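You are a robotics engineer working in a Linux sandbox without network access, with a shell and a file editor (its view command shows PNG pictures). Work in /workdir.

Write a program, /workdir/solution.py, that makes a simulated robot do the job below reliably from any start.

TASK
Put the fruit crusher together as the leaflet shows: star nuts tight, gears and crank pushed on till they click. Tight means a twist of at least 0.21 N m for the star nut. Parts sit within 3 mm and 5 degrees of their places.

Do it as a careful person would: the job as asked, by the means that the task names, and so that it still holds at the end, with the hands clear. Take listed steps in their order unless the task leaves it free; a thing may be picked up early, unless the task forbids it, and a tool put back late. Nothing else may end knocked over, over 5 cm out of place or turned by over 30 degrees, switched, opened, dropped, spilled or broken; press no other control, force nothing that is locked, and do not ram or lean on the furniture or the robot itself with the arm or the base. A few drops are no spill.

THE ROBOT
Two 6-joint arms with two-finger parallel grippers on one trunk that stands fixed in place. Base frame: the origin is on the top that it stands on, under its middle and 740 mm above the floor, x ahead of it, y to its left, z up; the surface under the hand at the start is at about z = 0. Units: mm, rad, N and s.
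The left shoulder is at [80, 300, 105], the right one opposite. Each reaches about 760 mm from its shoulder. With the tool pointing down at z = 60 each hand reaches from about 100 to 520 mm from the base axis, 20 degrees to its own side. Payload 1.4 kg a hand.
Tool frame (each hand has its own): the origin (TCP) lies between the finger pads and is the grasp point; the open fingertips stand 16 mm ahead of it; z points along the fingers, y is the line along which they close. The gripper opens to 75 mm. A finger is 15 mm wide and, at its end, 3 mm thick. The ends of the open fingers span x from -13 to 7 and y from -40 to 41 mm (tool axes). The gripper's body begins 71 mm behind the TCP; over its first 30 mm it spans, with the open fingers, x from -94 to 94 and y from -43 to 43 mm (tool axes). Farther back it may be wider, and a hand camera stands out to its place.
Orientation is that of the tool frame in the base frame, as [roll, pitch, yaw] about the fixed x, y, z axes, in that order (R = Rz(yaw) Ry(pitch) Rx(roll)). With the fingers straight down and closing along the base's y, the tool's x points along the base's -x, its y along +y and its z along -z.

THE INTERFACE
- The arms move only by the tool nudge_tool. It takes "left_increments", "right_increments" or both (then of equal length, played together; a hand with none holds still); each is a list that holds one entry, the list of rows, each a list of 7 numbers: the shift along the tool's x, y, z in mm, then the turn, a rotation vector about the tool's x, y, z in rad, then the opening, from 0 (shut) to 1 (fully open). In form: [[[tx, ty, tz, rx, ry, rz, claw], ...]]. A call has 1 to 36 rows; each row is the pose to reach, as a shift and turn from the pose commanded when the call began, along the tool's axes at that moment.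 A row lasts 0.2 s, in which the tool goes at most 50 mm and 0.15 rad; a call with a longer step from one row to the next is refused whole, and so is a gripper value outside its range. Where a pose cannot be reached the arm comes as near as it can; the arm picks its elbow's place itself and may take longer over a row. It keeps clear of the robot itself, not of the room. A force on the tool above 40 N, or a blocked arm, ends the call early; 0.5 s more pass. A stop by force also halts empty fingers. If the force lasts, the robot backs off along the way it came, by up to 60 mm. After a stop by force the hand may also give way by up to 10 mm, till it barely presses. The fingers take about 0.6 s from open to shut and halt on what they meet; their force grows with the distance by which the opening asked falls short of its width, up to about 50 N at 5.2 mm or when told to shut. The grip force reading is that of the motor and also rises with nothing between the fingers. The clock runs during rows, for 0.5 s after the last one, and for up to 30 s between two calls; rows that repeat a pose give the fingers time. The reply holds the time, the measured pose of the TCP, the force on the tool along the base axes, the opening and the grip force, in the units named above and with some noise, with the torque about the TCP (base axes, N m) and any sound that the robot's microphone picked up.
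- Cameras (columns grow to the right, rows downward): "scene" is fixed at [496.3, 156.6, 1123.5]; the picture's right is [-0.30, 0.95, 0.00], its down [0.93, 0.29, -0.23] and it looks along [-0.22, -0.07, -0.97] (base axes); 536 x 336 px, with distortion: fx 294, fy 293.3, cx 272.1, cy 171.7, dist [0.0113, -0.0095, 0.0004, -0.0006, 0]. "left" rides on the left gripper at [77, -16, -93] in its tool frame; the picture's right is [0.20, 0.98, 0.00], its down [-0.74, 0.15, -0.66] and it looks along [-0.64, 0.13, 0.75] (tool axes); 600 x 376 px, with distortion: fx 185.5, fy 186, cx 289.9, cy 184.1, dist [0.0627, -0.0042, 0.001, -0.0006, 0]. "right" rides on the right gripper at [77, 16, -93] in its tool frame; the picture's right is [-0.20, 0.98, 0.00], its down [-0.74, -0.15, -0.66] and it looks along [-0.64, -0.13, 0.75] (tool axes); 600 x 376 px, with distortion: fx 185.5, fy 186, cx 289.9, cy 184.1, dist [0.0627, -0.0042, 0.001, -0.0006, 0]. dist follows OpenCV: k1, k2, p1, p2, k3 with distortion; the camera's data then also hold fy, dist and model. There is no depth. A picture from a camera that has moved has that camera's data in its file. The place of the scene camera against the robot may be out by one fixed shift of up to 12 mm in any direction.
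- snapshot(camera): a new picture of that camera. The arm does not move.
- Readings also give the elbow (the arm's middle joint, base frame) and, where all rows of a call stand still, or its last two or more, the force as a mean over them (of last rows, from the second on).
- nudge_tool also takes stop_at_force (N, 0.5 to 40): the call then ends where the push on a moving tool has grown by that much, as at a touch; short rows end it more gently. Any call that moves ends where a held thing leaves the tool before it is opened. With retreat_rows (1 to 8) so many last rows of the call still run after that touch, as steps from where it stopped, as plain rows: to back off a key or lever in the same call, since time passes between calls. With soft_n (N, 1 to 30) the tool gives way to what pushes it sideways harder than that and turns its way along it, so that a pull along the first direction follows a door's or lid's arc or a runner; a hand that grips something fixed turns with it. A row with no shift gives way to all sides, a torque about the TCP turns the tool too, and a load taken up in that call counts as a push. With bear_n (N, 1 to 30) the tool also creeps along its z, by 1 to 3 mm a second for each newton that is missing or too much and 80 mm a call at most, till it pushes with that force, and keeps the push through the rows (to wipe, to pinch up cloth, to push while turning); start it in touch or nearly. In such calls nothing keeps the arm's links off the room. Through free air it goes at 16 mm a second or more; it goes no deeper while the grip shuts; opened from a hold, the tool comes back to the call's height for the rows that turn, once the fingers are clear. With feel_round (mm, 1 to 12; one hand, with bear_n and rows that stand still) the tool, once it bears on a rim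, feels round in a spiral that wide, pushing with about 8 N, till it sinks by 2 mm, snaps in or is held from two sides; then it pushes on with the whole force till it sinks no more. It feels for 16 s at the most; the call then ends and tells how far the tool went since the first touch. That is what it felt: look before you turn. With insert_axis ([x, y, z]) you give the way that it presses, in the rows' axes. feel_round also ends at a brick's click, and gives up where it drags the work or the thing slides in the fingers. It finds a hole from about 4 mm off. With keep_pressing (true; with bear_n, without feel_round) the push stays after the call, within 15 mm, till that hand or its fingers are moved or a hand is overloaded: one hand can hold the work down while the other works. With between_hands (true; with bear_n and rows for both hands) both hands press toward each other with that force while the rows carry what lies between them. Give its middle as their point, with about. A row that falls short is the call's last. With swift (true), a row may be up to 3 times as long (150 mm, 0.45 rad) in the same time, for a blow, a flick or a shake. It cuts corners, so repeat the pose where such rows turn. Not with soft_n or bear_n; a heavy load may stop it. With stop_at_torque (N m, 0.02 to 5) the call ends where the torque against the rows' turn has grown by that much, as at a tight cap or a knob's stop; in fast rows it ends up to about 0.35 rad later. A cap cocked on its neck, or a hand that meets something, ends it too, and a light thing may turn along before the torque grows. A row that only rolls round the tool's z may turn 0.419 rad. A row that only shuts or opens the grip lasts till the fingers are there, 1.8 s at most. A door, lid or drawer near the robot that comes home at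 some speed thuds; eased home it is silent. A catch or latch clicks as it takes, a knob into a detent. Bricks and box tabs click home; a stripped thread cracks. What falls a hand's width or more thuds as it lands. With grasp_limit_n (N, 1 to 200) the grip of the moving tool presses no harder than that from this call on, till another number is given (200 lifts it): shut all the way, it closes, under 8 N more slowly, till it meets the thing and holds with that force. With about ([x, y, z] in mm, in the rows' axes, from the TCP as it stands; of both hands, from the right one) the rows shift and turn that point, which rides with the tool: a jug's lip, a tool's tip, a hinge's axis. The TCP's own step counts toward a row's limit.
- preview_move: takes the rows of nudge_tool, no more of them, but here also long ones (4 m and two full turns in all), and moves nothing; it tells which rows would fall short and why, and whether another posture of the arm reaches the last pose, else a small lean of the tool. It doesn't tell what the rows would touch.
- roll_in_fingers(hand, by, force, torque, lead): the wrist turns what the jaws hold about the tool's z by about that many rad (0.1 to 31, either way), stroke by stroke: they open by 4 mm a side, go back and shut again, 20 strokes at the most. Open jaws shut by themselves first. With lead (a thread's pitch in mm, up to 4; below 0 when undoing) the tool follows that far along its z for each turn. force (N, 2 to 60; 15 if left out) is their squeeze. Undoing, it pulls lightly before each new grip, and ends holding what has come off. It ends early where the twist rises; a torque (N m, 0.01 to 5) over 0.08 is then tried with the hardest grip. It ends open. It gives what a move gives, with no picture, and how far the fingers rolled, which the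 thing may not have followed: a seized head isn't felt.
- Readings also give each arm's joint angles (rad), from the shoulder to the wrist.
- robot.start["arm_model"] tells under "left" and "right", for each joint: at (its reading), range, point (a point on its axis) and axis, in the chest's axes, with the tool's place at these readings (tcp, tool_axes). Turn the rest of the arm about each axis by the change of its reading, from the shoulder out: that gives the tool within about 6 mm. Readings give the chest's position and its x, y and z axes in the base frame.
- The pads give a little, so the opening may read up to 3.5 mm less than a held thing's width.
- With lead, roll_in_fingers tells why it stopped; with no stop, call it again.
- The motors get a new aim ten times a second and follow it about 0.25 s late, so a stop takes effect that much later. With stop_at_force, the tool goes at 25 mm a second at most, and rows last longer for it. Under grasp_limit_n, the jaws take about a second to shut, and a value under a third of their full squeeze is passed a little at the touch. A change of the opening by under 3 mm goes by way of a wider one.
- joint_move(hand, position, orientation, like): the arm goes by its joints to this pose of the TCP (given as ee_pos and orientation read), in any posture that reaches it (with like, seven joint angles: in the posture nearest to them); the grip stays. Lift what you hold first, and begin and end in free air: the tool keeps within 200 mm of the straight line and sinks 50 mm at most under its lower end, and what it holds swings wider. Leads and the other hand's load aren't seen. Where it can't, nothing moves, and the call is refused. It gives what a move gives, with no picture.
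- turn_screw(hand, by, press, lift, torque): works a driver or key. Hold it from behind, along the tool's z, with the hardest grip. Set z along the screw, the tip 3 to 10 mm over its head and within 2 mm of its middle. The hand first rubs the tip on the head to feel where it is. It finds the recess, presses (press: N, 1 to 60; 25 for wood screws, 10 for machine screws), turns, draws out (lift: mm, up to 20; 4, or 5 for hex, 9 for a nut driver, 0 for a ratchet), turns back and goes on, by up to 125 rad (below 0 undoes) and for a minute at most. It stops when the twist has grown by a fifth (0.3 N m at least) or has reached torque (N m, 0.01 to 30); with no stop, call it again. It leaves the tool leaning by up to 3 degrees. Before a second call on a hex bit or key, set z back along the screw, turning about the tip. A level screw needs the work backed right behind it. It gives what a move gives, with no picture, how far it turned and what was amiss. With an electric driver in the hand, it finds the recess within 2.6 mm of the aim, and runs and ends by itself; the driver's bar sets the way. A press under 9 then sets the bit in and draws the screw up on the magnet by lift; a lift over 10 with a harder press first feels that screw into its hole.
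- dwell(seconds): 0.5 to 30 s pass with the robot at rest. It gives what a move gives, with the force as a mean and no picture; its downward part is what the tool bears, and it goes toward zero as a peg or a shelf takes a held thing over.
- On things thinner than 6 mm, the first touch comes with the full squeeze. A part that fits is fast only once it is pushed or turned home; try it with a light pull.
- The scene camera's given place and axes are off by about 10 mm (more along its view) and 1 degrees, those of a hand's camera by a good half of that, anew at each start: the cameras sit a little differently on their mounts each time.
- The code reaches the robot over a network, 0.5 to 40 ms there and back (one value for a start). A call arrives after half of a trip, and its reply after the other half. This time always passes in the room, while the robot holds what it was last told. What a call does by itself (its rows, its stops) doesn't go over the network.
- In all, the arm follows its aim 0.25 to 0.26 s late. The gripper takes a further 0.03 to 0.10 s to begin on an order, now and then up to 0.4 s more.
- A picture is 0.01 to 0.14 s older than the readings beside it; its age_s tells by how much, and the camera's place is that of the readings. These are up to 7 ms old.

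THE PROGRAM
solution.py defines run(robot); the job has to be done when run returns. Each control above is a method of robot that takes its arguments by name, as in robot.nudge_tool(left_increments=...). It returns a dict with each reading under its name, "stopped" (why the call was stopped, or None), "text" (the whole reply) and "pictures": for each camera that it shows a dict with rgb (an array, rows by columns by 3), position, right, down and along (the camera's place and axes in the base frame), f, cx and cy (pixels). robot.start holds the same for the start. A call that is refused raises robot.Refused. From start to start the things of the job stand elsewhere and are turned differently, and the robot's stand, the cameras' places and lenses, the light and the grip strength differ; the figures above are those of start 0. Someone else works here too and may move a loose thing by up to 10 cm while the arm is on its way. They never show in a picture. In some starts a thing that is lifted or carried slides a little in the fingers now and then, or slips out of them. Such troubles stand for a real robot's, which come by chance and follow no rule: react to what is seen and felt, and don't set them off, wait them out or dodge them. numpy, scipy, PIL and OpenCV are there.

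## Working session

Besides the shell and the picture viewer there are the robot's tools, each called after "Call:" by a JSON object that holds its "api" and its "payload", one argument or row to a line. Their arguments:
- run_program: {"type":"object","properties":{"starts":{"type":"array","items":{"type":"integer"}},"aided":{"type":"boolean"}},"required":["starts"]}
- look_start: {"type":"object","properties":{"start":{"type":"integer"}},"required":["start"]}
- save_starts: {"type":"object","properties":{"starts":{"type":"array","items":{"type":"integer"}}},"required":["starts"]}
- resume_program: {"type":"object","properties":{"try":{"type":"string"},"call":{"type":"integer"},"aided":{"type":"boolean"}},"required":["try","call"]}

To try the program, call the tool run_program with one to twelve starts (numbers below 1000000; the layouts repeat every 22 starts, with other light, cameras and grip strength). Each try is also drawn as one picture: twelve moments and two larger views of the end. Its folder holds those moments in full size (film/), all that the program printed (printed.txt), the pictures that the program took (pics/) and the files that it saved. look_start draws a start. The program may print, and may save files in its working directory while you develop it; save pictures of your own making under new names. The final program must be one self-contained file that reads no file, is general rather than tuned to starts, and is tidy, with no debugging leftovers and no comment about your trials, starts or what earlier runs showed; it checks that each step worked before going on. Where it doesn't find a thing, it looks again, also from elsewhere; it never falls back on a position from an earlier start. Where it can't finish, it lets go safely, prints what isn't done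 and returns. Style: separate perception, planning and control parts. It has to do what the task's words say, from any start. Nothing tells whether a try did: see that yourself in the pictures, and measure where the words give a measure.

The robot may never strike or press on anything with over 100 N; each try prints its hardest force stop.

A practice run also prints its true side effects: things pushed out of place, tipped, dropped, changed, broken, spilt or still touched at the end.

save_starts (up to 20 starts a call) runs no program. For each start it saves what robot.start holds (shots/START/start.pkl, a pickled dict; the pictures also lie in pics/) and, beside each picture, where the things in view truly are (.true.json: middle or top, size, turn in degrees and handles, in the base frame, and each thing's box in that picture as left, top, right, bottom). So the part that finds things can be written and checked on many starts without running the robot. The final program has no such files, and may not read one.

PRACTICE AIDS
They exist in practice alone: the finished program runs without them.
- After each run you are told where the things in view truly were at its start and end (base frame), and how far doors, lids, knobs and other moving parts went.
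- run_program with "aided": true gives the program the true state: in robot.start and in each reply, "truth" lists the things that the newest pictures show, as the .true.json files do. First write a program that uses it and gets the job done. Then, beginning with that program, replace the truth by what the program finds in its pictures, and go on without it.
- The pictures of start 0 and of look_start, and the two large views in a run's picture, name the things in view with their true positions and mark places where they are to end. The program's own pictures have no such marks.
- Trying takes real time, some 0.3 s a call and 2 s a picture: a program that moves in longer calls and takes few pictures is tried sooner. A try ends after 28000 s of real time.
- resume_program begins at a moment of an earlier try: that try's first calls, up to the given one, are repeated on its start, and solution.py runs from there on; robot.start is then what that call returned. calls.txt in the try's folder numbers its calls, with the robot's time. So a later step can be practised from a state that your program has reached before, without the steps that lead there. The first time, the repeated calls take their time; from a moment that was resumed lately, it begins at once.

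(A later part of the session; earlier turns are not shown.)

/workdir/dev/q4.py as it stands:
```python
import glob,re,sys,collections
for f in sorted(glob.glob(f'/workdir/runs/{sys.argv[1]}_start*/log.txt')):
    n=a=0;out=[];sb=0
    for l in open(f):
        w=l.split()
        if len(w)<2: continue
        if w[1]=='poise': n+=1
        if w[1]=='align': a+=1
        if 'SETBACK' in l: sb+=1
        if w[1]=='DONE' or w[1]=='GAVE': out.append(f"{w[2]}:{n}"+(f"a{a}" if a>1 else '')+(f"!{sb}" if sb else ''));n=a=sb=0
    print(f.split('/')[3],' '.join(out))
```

Call:
{"api": "run_program", "payload": {
  "starts": [45,49,51,52,57,37,61,41,78,58,50,62],
  "aided": true
}}

```text
start 45: the program ran to its end; ended at 1335 s after 599 calls; force stops 0; side effects: none; picture: runs/026_start45/film.png
truly, at the start (base frame, mm): pulp dish middle [197.0, -200.0, 30.0], turned -99.0 degrees; bearing middle [455.0, -139.0, 29.0], turned 126.0 degrees; bearing middle [433.0, 27.0, 29.0], turned 26.0 degrees; bearing middle [454.0, -329.0, 29.0], turned -45.0 degrees; bearing middle [522.0, 86.0, 17.0], turned -1.0 degrees; long-shafted roller middle [214.0, 159.0, 32.0], turned 0.0 degrees; short-shafted roller middle [299.0, 150.0, 32.0], turned 0.0 degrees; hopper middle [283.0, -410.0, 46.0], turned -110.0 degrees; white gear middle [158.0, 203.0, 19.0], turned 96.0 degrees; black gear middle [503.0, 144.0, 19.0], turned -157.0 degrees; crank middle [367.0, 318.0, 38.0], turned -56.0 degrees; star nut middle [211.0, 369.0, 24.0], turned 5.0 degrees; star nut middle [271.0, 302.0, 24.0], turned -122.0 degrees; crusher frame middle [290.0, -40.0, 70.0], turned 90.0 degrees; crusher board middle [330.0, -30.0, 13.0], turned 90.0 degrees; pink straining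 cloth middle [399.0, 679.0, 13.0], its own corners [[316.0, 798.0, 1.0], [301.0, 579.0, 2.0], [470.0, 553.0, 2.0], [475.0, 787.0, 1.0]], 37% lying open
truly, at the end (base frame, mm): bearing middle [317.0, 18.0, 99.0], turned 87.0 degrees; bearing middle [274.0, 20.0, 99.0], turned -92.0 degrees; long-shafted roller middle [316.0, -20.0, 95.0], turned 178.0 degrees; short-shafted roller middle [272.0, -28.0, 95.0], turned -3.0 degrees; hopper middle [294.0, -37.0, 151.0], turned -93.0 degrees; white gear middle [319.0, 38.0, 95.0], turned -3.0 degrees; black gear middle [275.0, 40.0, 95.0], turned -3.0 degrees; crank middle [321.0, 84.0, 67.0], turned -14.0 degrees; star nut middle [388.0, -40.0, 131.0], turned 109.0 degrees; star nut middle [198.0, -33.0, 131.0], turned -122.0 degrees; pink straining cloth middle [399.0, 679.0, 13.0], its own corners [[316.0, 798.0, 1.0], [301.0, 579.0, 2.0], [470.0, 553.0, 2.0], [475.0, 787.0, 1.0]], 37% lying open; crusher frame middle [293.0, -37.0, 70.0], turned 88.0 degrees
survey 155s pics 22 cpu 72 unknown []
The fruit crusher is put together.
clock 1335 cpu 222 {'calls': 599, 'pics': 138}

start 49: the program ran to its end; ended at 1338 s after 588 calls; force stops 0; side effects: none; picture: runs/026_start49/film.png
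truly, at the start (base frame, mm): pulp dish middle [250.0, -140.0, 30.0], turned 90.0 degrees; bearing middle [458.0, -20.0, 29.0], turned -25.0 degrees; bearing middle [491.0, -373.0, 29.0], turned -24.0 degrees; bearing middle [483.0, -163.0, 29.0], turned -105.0 degrees; bearing middle [410.0, -163.0, 29.0], turned -175.0 degrees; long-shafted roller middle [214.0, 209.0, 32.0], turned 0.0 degrees; short-shafted roller middle [299.0, 199.0, 32.0], turned 0.0 degrees; hopper middle [301.0, -384.0, 46.0], turned -11.0 degrees; white gear middle [502.0, 149.0, 20.0], turned -66.0 degrees; black gear middle [515.0, 317.0, 16.0], turned 102.0 degrees; crank middle [364.0, 204.0, 38.0], turned 73.0 degrees; star nut middle [474.0, 259.0, 24.0], turned 80.0 degrees; star nut middle [228.0, 422.0, 24.0], turned 73.0 degrees; crusher board middle [330.0, 20.0, 13.0], turned 90.0 degrees; crusher frame middle [290.0, 10.0, 70.0], turned 90.0 degrees; pink straining cloth middle [399.0, 729.0, 13.0], its own corners [[316.0, 848.0, 1.0], [301.0, 629.0, 2.0], [470.0, 603.0, 2.0], [475.0, 837.0, 1.0]], 37% lying open
truly, at the end (base frame, mm): pulp dish middle [289.0, 10.0, 38.0], turned 91.0 degrees; bearing middle [268.0, 65.0, 99.0], turned -90.0 degrees; bearing middle [312.0, 65.0, 99.0], turned -90.0 degrees; long-shafted roller middle [312.0, 27.0, 95.0], turned -1.0 degrees; short-shafted roller middle [267.0, 18.0, 95.0], turned 180.0 degrees; hopper middle [289.0, 9.0, 151.0], turned 90.0 degrees; white gear middle [313.0, 85.0, 95.0], turned -1.0 degrees; black gear middle [267.0, 86.0, 95.0], turned 180.0 degrees; crank middle [319.0, 131.0, 67.0], turned -1.0 degrees; star nut middle [195.0, 10.0, 131.0], turned 76.0 degrees; star nut middle [385.0, 9.0,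 131.0], turned -12.0 degrees; pink straining cloth middle [399.0, 729.0, 13.0], its own corners [[316.0, 848.0, 1.0], [301.0, 629.0, 2.0], [470.0, 603.0, 2.0], [475.0, 837.0, 1.0]], 37% lying open
survey 144s pics 20 cpu 61 unknown []
the bearing lies 4 mm and 1 degrees from where it did
the left arm was stopped on its way
The fruit crusher is put together.
clock 1338 cpu 170 {'calls': 588, 'pics': 128}

start 51: the program ran to its end; ended at 1276 s after 593 calls; force stops 0; side effects: none; picture: runs/026_start51/film.png
truly, at the start (base frame, mm): pulp dish middle [190.0, -192.0, 30.0], turned 90.0 degrees; bearing middle [353.0, -217.0, 29.0], turned -41.0 degrees; bearing middle [481.0, -344.0, 29.0], turned -15.0 degrees; bearing middle [472.0, -2.0, 29.0], turned 101.0 degrees; bearing middle [518.0, 203.0, 17.0], turned -118.0 degrees; long-shafted roller middle [214.0, 209.0, 32.0], turned 0.0 degrees; short-shafted roller middle [299.0, 200.0, 32.0], turned 0.0 degrees; hopper middle [292.0, -383.0, 46.0], turned -155.0 degrees; white gear middle [138.0, 217.0, 10.0], turned -132.0 degrees; black gear middle [493.0, -67.0, 22.0], turned 129.0 degrees; crank middle [434.0, 294.0, 38.0], turned 103.0 degrees; star nut middle [432.0, 436.0, 24.0], turned 98.0 degrees; star nut middle [373.0, 275.0, 24.0], turned -62.0 degrees; crusher board middle [330.0, 20.0, 13.0], turned 90.0 degrees; crusher frame middle [290.0, 10.0, 70.0], turned 90.0 degrees; pink straining cloth middle [399.0, 729.0, 13.0], its own corners [[316.0, 848.0, 1.0], [301.0, 629.0, 2.0], [470.0, 603.0, 2.0], [475.0, 837.0, 1.0]], 37% lying open
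truly, at the end (base frame, mm): pulp dish middle [290.0, 11.0, 38.0], turned 89.0 degrees; bearing middle [268.0, 66.0, 99.0], turned 90.0 degrees; bearing middle [312.0, 66.0, 99.0], turned -90.0 degrees; long-shafted roller middle [312.0, 28.0, 95.0], turned 0.0 degrees; short-shafted roller middle [268.0, 18.0, 95.0], turned 0.0 degrees; hopper middle [291.0, 11.0, 151.0], turned -90.0 degrees; white gear middle [312.0, 86.0, 95.0], turned -180.0 degrees; black gear middle [267.0, 86.0, 95.0], turned 0.0 degrees; crank middle [311.0, 132.0, 67.0], turned -179.0 degrees; star nut middle [385.0, 10.0, 131.0], turned 54.0 degrees; star nut middle [195.0, 10.0, 131.0], turned 145.0 degrees; pink straining cloth middle [399.0, 729.0, 13.0], its own corners [[316.0, 848.0, 1.0], [301.0, 629.0, 2.0], [470.0, 603.0, 2.0], [475.0, 837.0, 1.0]], 37% lying open; crusher frame middle [290.0, 10.0, 70.0], turned 90.0 degrees
survey 132s pics 21 cpu 76 unknown []
the right hand does not get round the bearing
the bearing lies 5 mm and 4 degrees from where it did
the left hand does not get round the star nut
the left hand does not get round the crank
The fruit crusher is put together.
clock 1276 cpu 256 {'calls': 593, 'pics': 135}

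start 52: the program ran to its end; ended at 1194 s after 532 calls; force stops 0; side effects: none; picture: runs/026_start52/film.png
truly, at the start (base frame, mm): pulp dish middle [250.0, -140.0, 30.0], turned 90.0 degrees; bearing middle [511.0, -234.0, 17.0], turned -153.0 degrees; bearing middle [432.0, 34.0, 29.0], turned -42.0 degrees; bearing middle [525.0, -306.0, 17.0], turned -5.0 degrees; bearing middle [473.0, -315.0, 29.0], turned 145.0 degrees; long-shafted roller middle [214.0, 209.0, 32.0], turned 0.0 degrees; short-shafted roller middle [299.0, 200.0, 32.0], turned 0.0 degrees; hopper middle [265.0, -321.0, 46.0], turned 76.0 degrees; white gear middle [420.0, 245.0, 22.0], turned -125.0 degrees; black gear middle [492.0, 275.0, 22.0], turned -64.0 degrees; crank middle [405.0, 322.0, 38.0], turned -9.0 degrees; star nut middle [295.0, 401.0, 24.0], turned -44.0 degrees; star nut middle [205.0, 430.0, 24.0], turned -154.0 degrees; crusher board middle [330.0, 20.0, 13.0], turned 90.0 degrees; crusher frame middle [290.0, 10.0, 70.0], turned 90.0 degrees; pink straining cloth middle [399.0, 729.0, 13.0], its own corners [[316.0, 848.0, 1.0], [301.0, 629.0, 2.0], [470.0, 603.0, 2.0], [475.0, 837.0, 1.0]], 37% lying open
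truly, at the end (base frame, mm): bearing middle [268.0, 65.0, 99.0], turned -90.0 degrees; bearing middle [311.0, 65.0, 99.0], turned 90.0 degrees; long-shafted roller middle [311.0, 27.0, 95.0], turned 0.0 degrees; short-shafted roller middle [267.0, 18.0, 95.0], turned 0.0 degrees; hopper middle [289.0, 9.0, 151.0], turned 90.0 degrees; white gear middle [311.0, 85.0, 95.0], turned 0.0 degrees; black gear middle [267.0, 85.0, 95.0], turned 0.0 degrees; crank middle [311.0, 131.0, 67.0], turned -1.0 degrees; star nut middle [385.0, 10.0, 131.0], turned -148.0 degrees; star nut middle [195.0, 9.0, 131.0], turned -33.0 degrees; pink straining cloth middle [399.0, 729.0, 13.0], its own corners [[316.0, 848.0, 1.0], [301.0, 629.0, 2.0], [470.0, 603.0, 2.0], [475.0, 837.0, 1.0]], 37% lying open; crusher frame middle [290.0, 10.0, 70.0], turned 90.0 degrees
survey 127s pics 19 cpu 67 unknown []
The fruit crusher is put together.
clock 1194 cpu 187 {'calls': 532, 'pics': 121}

start 57: the program ran to its end; ended at 1264 s after 578 calls; force stops 0; side effects: none; picture: runs/026_start57/film.png
truly, at the start (base frame, mm): pulp dish middle [250.0, -40.0, 30.0], turned 90.0 degrees; bearing middle [325.0, -284.0, 29.0], turned 112.0 degrees; bearing middle [429.0, -53.0, 29.0], turned 167.0 degrees; bearing middle [367.0, -87.0, 29.0], turned 150.0 degrees; bearing middle [437.0, 37.0, 29.0], turned -105.0 degrees; long-shafted roller middle [214.0, 309.0, 32.0], turned 0.0 degrees; short-shafted roller middle [299.0, 300.0, 32.0], turned 0.0 degrees; hopper middle [280.0, -190.0, 46.0], turned 90.0 degrees; white gear middle [489.0, 108.0, 22.0], turned -39.0 degrees; black gear middle [403.0, 270.0, 22.0], turned -129.0 degrees; crank middle [318.0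, 506.0, 38.0], turned -41.0 degrees; star nut middle [480.0, 213.0, 24.0], turned -137.0 degrees; star nut middle [166.0, 440.0, 24.0], turned 21.0 degrees; crusher board middle [330.0, 120.0, 13.0], turned 90.0 degrees; crusher frame middle [290.0, 110.0, 70.0], turned 90.0 degrees
truly, at the end (base frame, mm): pulp dish middle [290.0, 109.0, 38.0], turned 93.0 degrees; bearing middle [311.0, 166.0, 99.0], turned -90.0 degrees; bearing middle [267.0, 166.0, 99.0], turned 90.0 degrees; long-shafted roller middle [312.0, 128.0, 95.0], turned -180.0 degrees; short-shafted roller middle [267.0, 118.0, 95.0], turned 0.0 degrees; hopper middle [290.0, 110.0, 151.0], turned 90.0 degrees; white gear middle [312.0, 186.0, 95.0], turned -180.0 degrees; black gear middle [266.0, 186.0, 95.0], turned 1.0 degrees; crank middle [314.0, 232.0, 67.0], turned 0.0 degrees; star nut middle [385.0, 110.0, 131.0], turned -127.0 degrees; star nut middle [195.0, 110.0, 131.0], turned -158.0 degrees; crusher frame middle [290.0, 110.0, 70.0], turned 90.0 degrees; crusher board middle [330.0, 120.0, 13.0], turned 90.0 degrees
survey 134s pics 19 cpu 63 unknown []
The fruit crusher is put together.
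clock 1264 cpu 215 {'calls': 578, 'pics': 130}

start 37: the program ran to its end; ended at 1257 s after 566 calls; force stops 0; side effects: none; picture: runs/026_start37/film.png
truly, at the start (base frame, mm): pulp dish middle [317.0, -144.0, 30.0], turned -79.0 degrees; bearing middle [519.0, -72.0, 17.0], turned 56.0 degrees; bearing middle [483.0, -284.0, 29.0], turned -18.0 degrees; bearing middle [514.0, -204.0, 17.0], turned -70.0 degrees; bearing middle [455.0, 45.0, 29.0], turned -121.0 degrees; long-shafted roller middle [214.0, 209.0, 32.0], turned 0.0 degrees; short-shafted roller middle [299.0, 199.0, 32.0], turned 0.0 degrees; hopper middle [296.0, -352.0, 46.0], turned 22.0 degrees; white gear middle [386.0, 162.0, 22.0], turned 135.0 degrees; black gear middle [486.0, 223.0, 22.0], turned -154.0 degrees; crank middle [206.0, 472.0, 17.0], turned 14.0 degrees; star nut middle [333.0, 415.0, 24.0], turned 38.0 degrees; star nut middle [471.0, 334.0, 24.0], turned -179.0 degrees; crusher board middle [330.0, 20.0, 13.0], turned 90.0 degrees; crusher frame middle [290.0, 10.0, 70.0], turned 90.0 degrees; pink straining cloth middle [399.0, 729.0, 13.0], its own corners [[316.0, 848.0, 1.0], [301.0, 629.0, 2.0], [470.0, 603.0, 2.0], [475.0, 837.0, 1.0]], 37% lying open
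truly, at the end (base frame, mm): bearing middle [268.0, 65.0, 99.0], turned -90.0 degrees; bearing middle [311.0, 65.0, 99.0], turned -90.0 degrees; long-shafted roller middle [311.0, 27.0, 95.0], turned -180.0 degrees; short-shafted roller middle [268.0, 18.0, 95.0], turned 0.0 degrees; hopper middle [289.0, 10.0, 151.0], turned 90.0 degrees; white gear middle [311.0, 85.0, 95.0], turned -180.0 degrees; black gear middle [268.0, 85.0, 95.0], turned 0.0 degrees; crank middle [311.0, 131.0, 67.0], turned -1.0 degrees; star nut middle [195.0, 9.0, 131.0], turned -156.0 degrees; star nut middle [385.0, 10.0, 131.0], turned 172.0 degrees; pink straining cloth middle [399.0, 729.0, 13.0], its own corners [[316.0, 848.0, 1.0], [301.0, 629.0, 2.0], [470.0, 603.0, 2.0], [475.0, 837.0, 1.0]], 37% lying open; crusher frame middle [290.0, 10.0, 70.0], turned 90.0 degrees
survey 149s pics 20 cpu 76 unknown []
the left hand does not get round the bearing
The fruit crusher is put together.
clock 1258 cpu 231 {'calls': 566, 'pics': 126}

start 61: the program ran to its end; ended at 1415 s after 643 calls; force stops 0; side effects: none; picture: runs/026_start61/film.png
truly, at the start (base frame, mm): pulp dish middle [329.0, -133.0, 30.0], turned 85.0 degrees; bearing middle [472.0, -82.0, 29.0], turned -170.0 degrees; bearing middle [202.0, -171.0, 29.0], turned -121.0 degrees; bearing middle [480.0, -292.0, 29.0], turned 64.0 degrees; bearing middle [525.0, -232.0, 9.0], turned -169.0 degrees; long-shafted roller middle [214.0, 209.0, 32.0], turned 0.0 degrees; short-shafted roller middle [299.0, 200.0, 32.0], turned 0.0 degrees; hopper middle [271.0, -350.0, 46.0], turned 132.0 degrees; white gear middle [511.0, 125.0, 17.0], turned 9.0 degrees; black gear middle [447.0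, 100.0, 22.0], turned -107.0 degrees; crank middle [434.0, 189.0, 38.0], turned 168.0 degrees; star nut middle [386.0, 270.0, 24.0], turned 159.0 degrees; crusher board middle [330.0, 20.0, 13.0], turned 90.0 degrees; crusher frame middle [290.0, 10.0, 70.0], turned 90.0 degrees; pink straining cloth middle [399.0, 729.0, 13.0], its own corners [[316.0, 848.0, 1.0], [301.0, 629.0, 2.0], [470.0, 603.0, 2.0], [475.0, 837.0, 1.0]], 37% lying open
truly, at the end (base frame, mm): pulp dish middle [291.0, 9.0, 38.0], turned 90.0 degrees; bearing middle [312.0, 66.0, 99.0], turned -91.0 degrees; bearing middle [267.0, 65.0, 99.0], turned 90.0 degrees; long-shafted roller middle [312.0, 28.0, 95.0], turned -1.0 degrees; short-shafted roller middle [267.0, 18.0, 95.0], turned 0.0 degrees; hopper middle [290.0, 10.0, 151.0], turned -90.0 degrees; white gear middle [313.0, 86.0, 95.0], turned 179.0 degrees; black gear middle [267.0, 85.0, 95.0], turned 0.0 degrees; crank middle [313.0, 132.0, 67.0], turned -4.0 degrees; star nut middle [194.0, 10.0, 131.0], turned 130.0 degrees; star nut middle [384.0, 10.0, 131.0], turned 171.0 degrees; crusher frame middle [289.0, 10.0, 70.0], turned 90.0 degrees
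survey 191s pics 27 cpu 82 unknown []
the right arm was stopped on its way
the left hand does not get round the crank
The fruit crusher is put together.
clock 1415 cpu 278 {'calls': 643, 'pics': 150}

start 41: the program ran to its end; ended at 1306 s after 563 calls; force stops 0; side effects: none; picture: runs/026_start41/film.png
truly, at the start (base frame, mm): pulp dish middle [193.0, -141.0, 30.0], turned 77.0 degrees; bearing middle [349.0, -128.0, 29.0], turned 40.0 degrees; bearing middle [458.0, -159.0, 29.0], turned -51.0 degrees; bearing middle [398.0, -123.0, 29.0], turned 120.0 degrees; bearing middle [533.0, 208.0, 9.0], turned 63.0 degrees; long-shafted roller middle [214.0, 209.0, 32.0], turned 0.0 degrees; short-shafted roller middle [299.0, 200.0, 32.0], turned 0.0 degrees; hopper middle [247.0, -383.0, 46.0], turned 6.0 degrees; white gear middle [459.0, 295.0, 22.0], turned -3.0 degrees; black gear middle [494.0, 401.0, 22.0], turned -100.0 degrees; crank middle [140.0, 213.0, 26.0], turned 65.0 degrees; star nut middle [377.0, 435.0, 24.0], turned 87.0 degrees; star nut middle [358.0, 250.0, 24.0], turned -76.0 degrees; crusher board middle [330.0, 20.0, 13.0], turned 90.0 degrees; crusher frame middle [290.0, 10.0, 70.0], turned 90.0 degrees; pink straining cloth middle [399.0, 729.0, 13.0], its own corners [[316.0, 848.0, 1.0], [301.0, 629.0, 2.0], [470.0, 603.0, 2.0], [475.0, 837.0, 1.0]], 37% lying open
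truly, at the end (base frame, mm): long-shafted roller middle [312.0, 28.0, 95.0], turned -1.0 degrees; short-shafted roller middle [267.0, 18.0, 95.0], turned 0.0 degrees; hopper middle [289.0, 9.0, 151.0], turned 90.0 degrees; white gear middle [312.0, 86.0, 95.0], turned -180.0 degrees; black gear middle [267.0, 86.0, 95.0], turned 0.0 degrees; crank middle [313.0, 132.0, 67.0], turned -1.0 degrees; star nut middle [385.0, 10.0, 131.0], turned 53.0 degrees; star nut middle [195.0, 10.0, 131.0], turned 144.0 degrees; pink straining cloth middle [399.0, 729.0, 13.0], its own corners [[316.0, 848.0, 1.0], [301.0, 629.0, 2.0], [470.0, 603.0, 2.0], [475.0, 837.0, 1.0]], 37% lying open
survey 140s pics 20 cpu 71 unknown []
The fruit crusher is put together.
clock 1306 cpu 241 {'calls': 563, 'pics': 131}

start 78: the program ran to its end; ended at 2034 s after 806 calls; force stops 0; side effects: none; picture: runs/026_start78/film.png
truly, at the start (base frame, mm): pulp dish middle [250.0, -140.0, 30.0], turned 90.0 degrees; bearing middle [485.0, -236.0, 29.0], turned -3.0 degrees; bearing middle [494.0, -93.0, 29.0], turned -154.0 degrees; bearing middle [484.0, -308.0, 29.0], turned 105.0 degrees; bearing middle [135.0, 35.0, 17.0], turned 61.0 degrees; long-shafted roller middle [214.0, 209.0, 32.0], turned 0.0 degrees; short-shafted roller middle [299.0, 200.0, 32.0], turned 0.0 degrees; hopper middle [258.0, -324.0, 46.0], turned 103.0 degrees; white gear middle [461.0, 14.0, 22.0], turned -137.0 degrees; black gear middle [472.0, 281.0, 22.0], turned 71.0 degrees; crank middle [450.0, 139.0, 38.0], turned -53.0 degrees; star nut middle [229.0, 430.0, 24.0], turned -179.0 degrees; star nut middle [132.0, 170.0, 12.0], turned -108.0 degrees; crusher board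 middle [330.0, 20.0, 13.0], turned 90.0 degrees; crusher frame middle [290.0, 10.0, 70.0], turned 90.0 degrees; pink straining cloth middle [399.0, 729.0, 13.0], its own corners [[316.0, 848.0, 1.0], [301.0, 629.0, 2.0], [470.0, 603.0, 2.0], [475.0, 837.0, 1.0]], 37% lying open
truly, at the end (base frame, mm): bearing middle [268.0, 67.0, 99.0], turned -90.0 degrees; bearing middle [312.0, 66.0, 99.0], turned 90.0 degrees; long-shafted roller middle [312.0, 28.0, 95.0], turned 0.0 degrees; short-shafted roller middle [268.0, 21.0, 95.0], turned 0.0 degrees; hopper middle [291.0, 9.0, 151.0], turned 90.0 degrees; white gear middle [312.0, 86.0, 95.0], turned 0.0 degrees; black gear middle [268.0, 88.0, 95.0], turned 180.0 degrees; crank middle [313.0, 132.0, 67.0], turned -2.0 degrees; star nut middle [195.0, 11.0, 131.0], turned 137.0 degrees; star nut middle [385.0, 10.0, 131.0], turned 69.0 degrees; pink straining cloth middle [399.0, 729.0, 13.0], its own corners [[316.0, 848.0, 1.0], [301.0, 629.0, 2.0], [470.0, 603.0, 2.0], [475.0, 837.0, 1.0]], 37% lying open
survey 192s pics 28 cpu 92 unknown []
the bearing lies 4 mm and 14 degrees from where it did
The fruit crusher is put together.
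clock 2034 cpu 476 {'calls': 806, 'pics': 192}

start 58: the program ran to its end; ended at 1258 s after 572 calls; force stops 0; side effects: none; picture: runs/026_start58/film.png
truly, at the start (base frame, mm): pulp dish middle [250.0, -40.0, 30.0], turned 90.0 degrees; bearing middle [511.0, -18.0, 17.0], turned 92.0 degrees; bearing middle [382.0, -27.0, 29.0], turned 52.0 degrees; bearing middle [142.0, 7.0, 9.0], turned -130.0 degrees; bearing middle [488.0, -277.0, 29.0], turned -54.0 degrees; long-shafted roller middle [214.0, 309.0, 32.0], turned 0.0 degrees; short-shafted roller middle [299.0, 300.0, 32.0], turned 0.0 degrees; hopper middle [348.0, -281.0, 46.0], turned -172.0 degrees; white gear middle [369.0, 435.0, 22.0], turned 1.0 degrees; black gear middle [484.0, 157.0, 22.0], turned -24.0 degrees; crank middle [121.0, 478.0, 11.0], turned -112.0 degrees; star nut middle [360.0, 315.0, 24.0], turned -129.0 degrees; star nut middle [438.0, 392.0, 24.0], turned -104.0 degrees; crusher board middle [330.0, 120.0, 13.0], turned 90.0 degrees; crusher frame middle [290.0, 110.0, 70.0], turned 90.0 degrees
truly, at the end (base frame, mm): bearing middle [267.0, 165.0, 99.0], turned 90.0 degrees; bearing middle [311.0, 166.0, 99.0], turned 90.0 degrees; long-shafted roller middle [311.0, 128.0, 95.0], turned 0.0 degrees; short-shafted roller middle [268.0, 118.0, 95.0], turned 0.0 degrees; hopper middle [290.0, 111.0, 151.0], turned -90.0 degrees; white gear middle [311.0, 186.0, 95.0], turned 0.0 degrees; black gear middle [268.0, 185.0, 95.0], turned 180.0 degrees; crank middle [311.0, 232.0, 67.0], turned -2.0 degrees; star nut middle [195.0, 110.0, 131.0], turned -39.0 degrees; star nut middle [385.0, 110.0, 131.0], turned -109.0 degrees; crusher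 frame middle [290.0, 110.0, 70.0], turned 90.0 degrees; crusher board middle [330.0, 120.0, 13.0], turned 90.0 degrees
survey 180s pics 27 cpu 66 unknown []
The fruit crusher is put together.
clock 1258 cpu 203 {'calls': 572, 'pics': 140}

start 50: the program ran to its end; ended at 1337 s after 631 calls; force stops 0; side effects: none; picture: runs/026_start50/film.png
truly, at the start (base frame, mm): pulp dish middle [250.0, -40.0, 30.0], turned 90.0 degrees; bearing middle [460.0, -165.0, 29.0], turned -142.0 degrees; bearing middle [349.0, 4.0, 29.0], turned 62.0 degrees; bearing middle [524.0, -46.0, 9.0], turned 134.0 degrees; bearing middle [468.0, -243.0, 29.0], turned 32.0 degrees; long-shafted roller middle [214.0, 309.0, 32.0], turned 0.0 degrees; short-shafted roller middle [299.0, 300.0, 32.0], turned 0.0 degrees; hopper middle [309.0, -216.0, 46.0], turned 2.0 degrees; white gear middle [376.0, 310.0, 22.0], turned 115.0 degrees; black gear middle [143.0, 432.0, 16.0], turned -36.0 degrees; crank middle [446.0, 304.0, 38.0], turned -83.0 degrees; star nut middle [466.0, 522.0, 24.0], turned -78.0 degrees; star nut middle [353.0, 572.0, 15.0], turned 21.0 degrees; crusher board middle [330.0, 120.0, 13.0], turned 90.0 degrees; crusher frame middle [290.0, 110.0, 70.0], turned 90.0 degrees
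truly, at the end (base frame, mm): pulp dish middle [291.0, 111.0, 38.0], turned 91.0 degrees; bearing middle [267.0, 166.0, 99.0], turned -90.0 degrees; bearing middle [312.0, 166.0, 99.0], turned 90.0 degrees; long-shafted roller middle [311.0, 128.0, 95.0], turned 0.0 degrees; short-shafted roller middle [267.0, 118.0, 95.0], turned 0.0 degrees; hopper middle [289.0, 110.0, 151.0], turned 89.0 degrees; white gear middle [312.0, 186.0, 95.0], turned 180.0 degrees; black gear middle [267.0, 186.0, 95.0], turned -180.0 degrees; crank middle [312.0, 232.0, 67.0], turned -173.0 degrees; star nut middle [195.0, 110.0, 131.0], turned -43.0 degrees; star nut middle [385.0, 110.0, 131.0], turned -115.0 degrees; crusher frame middle [290.0, 110.0, 70.0], turned 90.0 degrees; crusher board middle [330.0, 120.0, 13.0], turned 90.0 degrees
survey 121s pics 19 cpu 60 unknown []
The fruit crusher is put together.
clock 1337 cpu 228 {'calls': 631, 'pics': 139}

start 62: the program ran to its end; ended at 2178 s after 916 calls; force stops 0; side effects: none; picture: runs/026_start62/film.png
truly, at the start (base frame, mm): pulp dish middle [250.0, -40.0, 30.0], turned 90.0 degrees; bearing middle [520.0, -111.0, 17.0], turned 96.0 degrees; bearing middle [513.0, -57.0, 17.0], turned -102.0 degrees; bearing middle [479.0, -138.0, 29.0], turned 36.0 degrees; bearing middle [418.0, -151.0, 29.0], turned -137.0 degrees; long-shafted roller middle [214.0, 309.0, 32.0], turned 0.0 degrees; short-shafted roller middle [299.0, 300.0, 32.0], turned 0.0 degrees; hopper middle [262.0, -238.0, 46.0], turned -45.0 degrees; white gear middle [445.0, 196.0, 22.0], turned -168.0 degrees; black gear middle [462.0, 51.0, 22.0], turned -23.0 degrees; crank middle [479.0, 357.0, 38.0], turned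 110.0 degrees; star nut middle [507.0, 514.0, 14.0], turned 24.0 degrees; star nut middle [98.0, 441.0, 12.0], turned 49.0 degrees; crusher board middle [330.0, 120.0, 13.0], turned 90.0 degrees; crusher frame middle [290.0, 110.0, 70.0], turned 90.0 degrees
truly, at the end (base frame, mm): bearing middle [268.0, 166.0, 99.0], turned -90.0 degrees; bearing middle [312.0, 166.0, 99.0], turned -90.0 degrees; long-shafted roller middle [312.0, 128.0, 95.0], turned 0.0 degrees; short-shafted roller middle [268.0, 118.0, 95.0], turned 180.0 degrees; hopper middle [291.0, 110.0, 151.0], turned -91.0 degrees; white gear middle [312.0, 186.0, 95.0], turned 0.0 degrees; black gear middle [268.0, 186.0, 95.0], turned 180.0 degrees; crank middle [312.0, 232.0, 67.0], turned -2.0 degrees; star nut middle [195.0, 110.0, 131.0], turned 4.0 degrees; crusher frame middle [290.0, 110.0, 70.0], turned 90.0 degrees; crusher board middle [330.0, 120.0, 13.0], turned 90.0 degrees
survey 255s pics 38 cpu 94 unknown ['star nut']
the white roller lies 3 mm and 18 degrees from where it did
the white roller does not sit right
the star nut is not where it was
the star nut is not where it was
the star nut is nowhere to be seen
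the star nut is not where it was
GAVE UP 9 star nut
Not done: star nut
clock 2178 cpu 462 {'calls': 916, 'pics': 284}
```

```bash
cd /workdir/dev; python q4.py 026 | cut -c1-200; grep -n "SURVEY\|adopt" ../runs/026_start62/log.txt | grep -i "nut" | cut -c1-220;  grep -n "SETBACK\|DONE\|FORGET\|GAVE" ../runs/026_start62/log.txt | cut -c1-170
```

```text
026_start37 0:2 1:1 2:1 3:1 4:1!1 5:1 6:1 7:1 8:1 9:1 10:1 11:1 12:1
026_start41 0:2 1:1 2:1 3:1 4:1 5:1 6:1 7:1 8:1 9:1 10:1 11:1 12:1
026_start45 0:2 1:1 2:1 3:1 4:1 5:1 6:1 7:1 8:6a2 9:1 10:1 11:1 12:1
026_start49 0:2 1:1 2:1 3:1!1 4:1 5:1 6:1 7:3 8:1 9:1 10:1 11:1 12:1!1
026_start50 0:2 1:1 2:1 3:1 4:1 5:1 6:1 7:1 8:1 9:1 10:1 11:1 12:1
026_start51 0:2 1:1 2:1 3:1 4:1!2 5:1 6:1 7:1 8:1 9:1!1 10:1 11:1 12:1!1
026_start52 0:2 1:1 2:1 3:1 4:1 5:1 6:1 7:1 8:1 9:1 10:1 11:1 12:1
026_start57 0:2 1:1 2:1 3:1 4:1 5:1 6:1 7:1 8:1 9:1 10:1 11:1 12:1
026_start58 0:2 1:1 2:1 3:1 4:1 5:1 6:1 7:1 8:1 9:1 10:1 11:1 12:1
026_start61 0:2 1:1 2:1 3:1 4:1!1 5:1 6:1 7:1 8:1 9:1 10:1 11:1 12:1!1
026_start62 0:2 1:1 2:2 3:1 4:1 5:2a2!2 6:3 7:2 8:1 UP:0!4 10:1 11:1 12:1
026_start78 0:2 1:1 2:1!1 3:1 4:1 5:1 6:3 7:1 8:1 9:1 10:1 11:1 12:1
34:  75.3 adopt star nut [503.5 518.3  14.2] [-0.1  0.9  0.4] 0.68 3 (array([217., 404.,   2.]), 24.0, 69)
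96: 254.8 SURVEY ODD star nut True [502.2 521.6  13.5] [-0.   0.9  0.4] (array([-2.8,  4.1, -0.5]), 63, 69)
97: 254.8 SURVEY ODD star nut False [ 0.   0.  11.5] [0. 0. 1.] (array([ -96. , -444.5,   -0.5]), 180, 180)
605:1507.4 adopt star nut [ 88.4 443.4  11.6] [-0.  0. -1.] 0.17 7 (array([-192.,  331.,    0.]), 49.0, 180)
666:1670.0 adopt star nut [ 88.8 443.3  11.7] [-0.  0. -1.] 0.15 8 (array([-192.,  331.,    0.]), 49.0, 180)
755:1901.6 adopt star nut [ 88.3 443.7  11.4] [-0.  0. -1.] 0.26 7 (array([ 98., 441.,  12.]), 49.0, 180)
801:2005.7 adopt star nut [ 88.  442.8  11.6] [ 0.  0. -1.] 0.25 9 (array([-192.,  331.,    0.]), 49.0, 180)
142: 347.9 DONE 0 pulp dish [-0.4  0.6 -0.5 -0.4 -0.   1.5] (array([ 1., -1., 26.]), 92.0, 0) [([290.0, 110.0], 90.0)]
166: 404.2 DONE 1 bearing [ 0.8  0.2 -0.3 -0.2 -1.3  0.8] (array([22., 56., 87.]), -91.0, 0) [([290.0, 110.0], 90.0)]
194: 471.0 DONE 2 bearing [ 0.9 -0.2 -0.7 -0.6 -0.4  2.6] (array([-22.,  56.,  87.]), -90.0, 0) [([290.0, 110.0], 90.0)]
219: 520.6 DONE 3 bearing [-0.5 -0.9  0.   0.2  0.5  0.1] (array([ 22., -56.,  87.]), 90.0, 0) [([290.0, 110.0], 90.0)]
243: 563.0 DONE 4 bearing [ 1.  -0.6  0.3  0.4 -2.4  0.3] (array([-22., -56.,  87.]), 90.0, 0) [([290.0, 110.0], 90.0)]
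257: 598.6 !! SETBACK the white roller lies 3 mm and 18 degrees from where it did advance:3339 > advance:3162 > set_down:2632 > carry:2621 > check_steady:2579 Setback the
275: 641.6 !! SETBACK the white roller does not sit right advance:3339 > advance:3155 > verify:3003 Setback the white roller does not sit right
301: 690.8 DONE 5 white roller [-0.1  0.2  1.4 -1.2  0.1  0. ] (array([22., 19., 83.]), 0.0, 90) [([290.0, 110.0], 90.0)]
338: 764.2 DONE 6 black roller [-0.1 -0.8  0.7 -2.2  0.2  0. ] (array([-22.,  10.,  83.]), 180.0, 90) [([290.0, 110.0], 90.0)]
370: 821.7 DONE 7 hopper [-0.3  0.5  1.5 -0.2  0.2 -0.1] (array([  1.,   0., 139.]), -91.0, 0) [([290.0, 110.0], 90.0)]
546:1355.6 DONE 8 star nut [-0.7 -1.9 -0.2  2.1 -1.6  0. ] (array([-95.,   0., 119.]), 4.0, 0) [([290.0, 110.0], 90.0)]
610:1523.5 !! SETBACK the star nut is not where it was advance:3339 > advance:3159 > take:3335 > take:2602 > reach:2593 > watch:2573 Missing the star nut is not where it 
611:1523.5 FORGET star nut [ 88.5 443.5  11.5] recover
671:1684.8 !! SETBACK the star nut is not where it was advance:3339 > advance:3159 > take:3335 > take:2602 > reach:2593 > watch:2573 Missing the star nut is not where it 
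672:1684.8 FORGET star nut [ 88.9 443.4  11.6] recover
725:1821.1 !! SETBACK the star nut is nowhere to be seen advance:3339 > advance:3156 > choose:3332 > choose:3145 Setback the star nut is nowhere to be seen
760:1915.9 !! SETBACK the star nut is not where it was advance:3339 > advance:3159 > take:3335 > take:2602 > reach:2593 > watch:2573 Missing the star nut is not where it 
761:1915.9 FORGET star nut [ 87.6 443.   11.5] recover
762:1919.3 GAVE UP star nut
834:2053.3 DONE 10 white gear [-0.1 -2.1 -0.3 -0.  -0.3  0. ] (array([21., 76., 83.]), 0.0, 90) [([290.0, 110.0], 90.0)]
869:2114.1 DONE 11 black gear [ 0.3 -1.  -1.4  0.1  0.4  0. ] (array([-22.,  76.,  83.]), 180.0, 90) [([290.0, 110.0], 90.0)]
902:2165.7 DONE 12 crank [ 0.3 -0.5  1.6  0.4 -0.3  0. ] (array([ 22., 122.,  55.]), -2.0, 90) [([290.0, 110.0], 90.0)]
```

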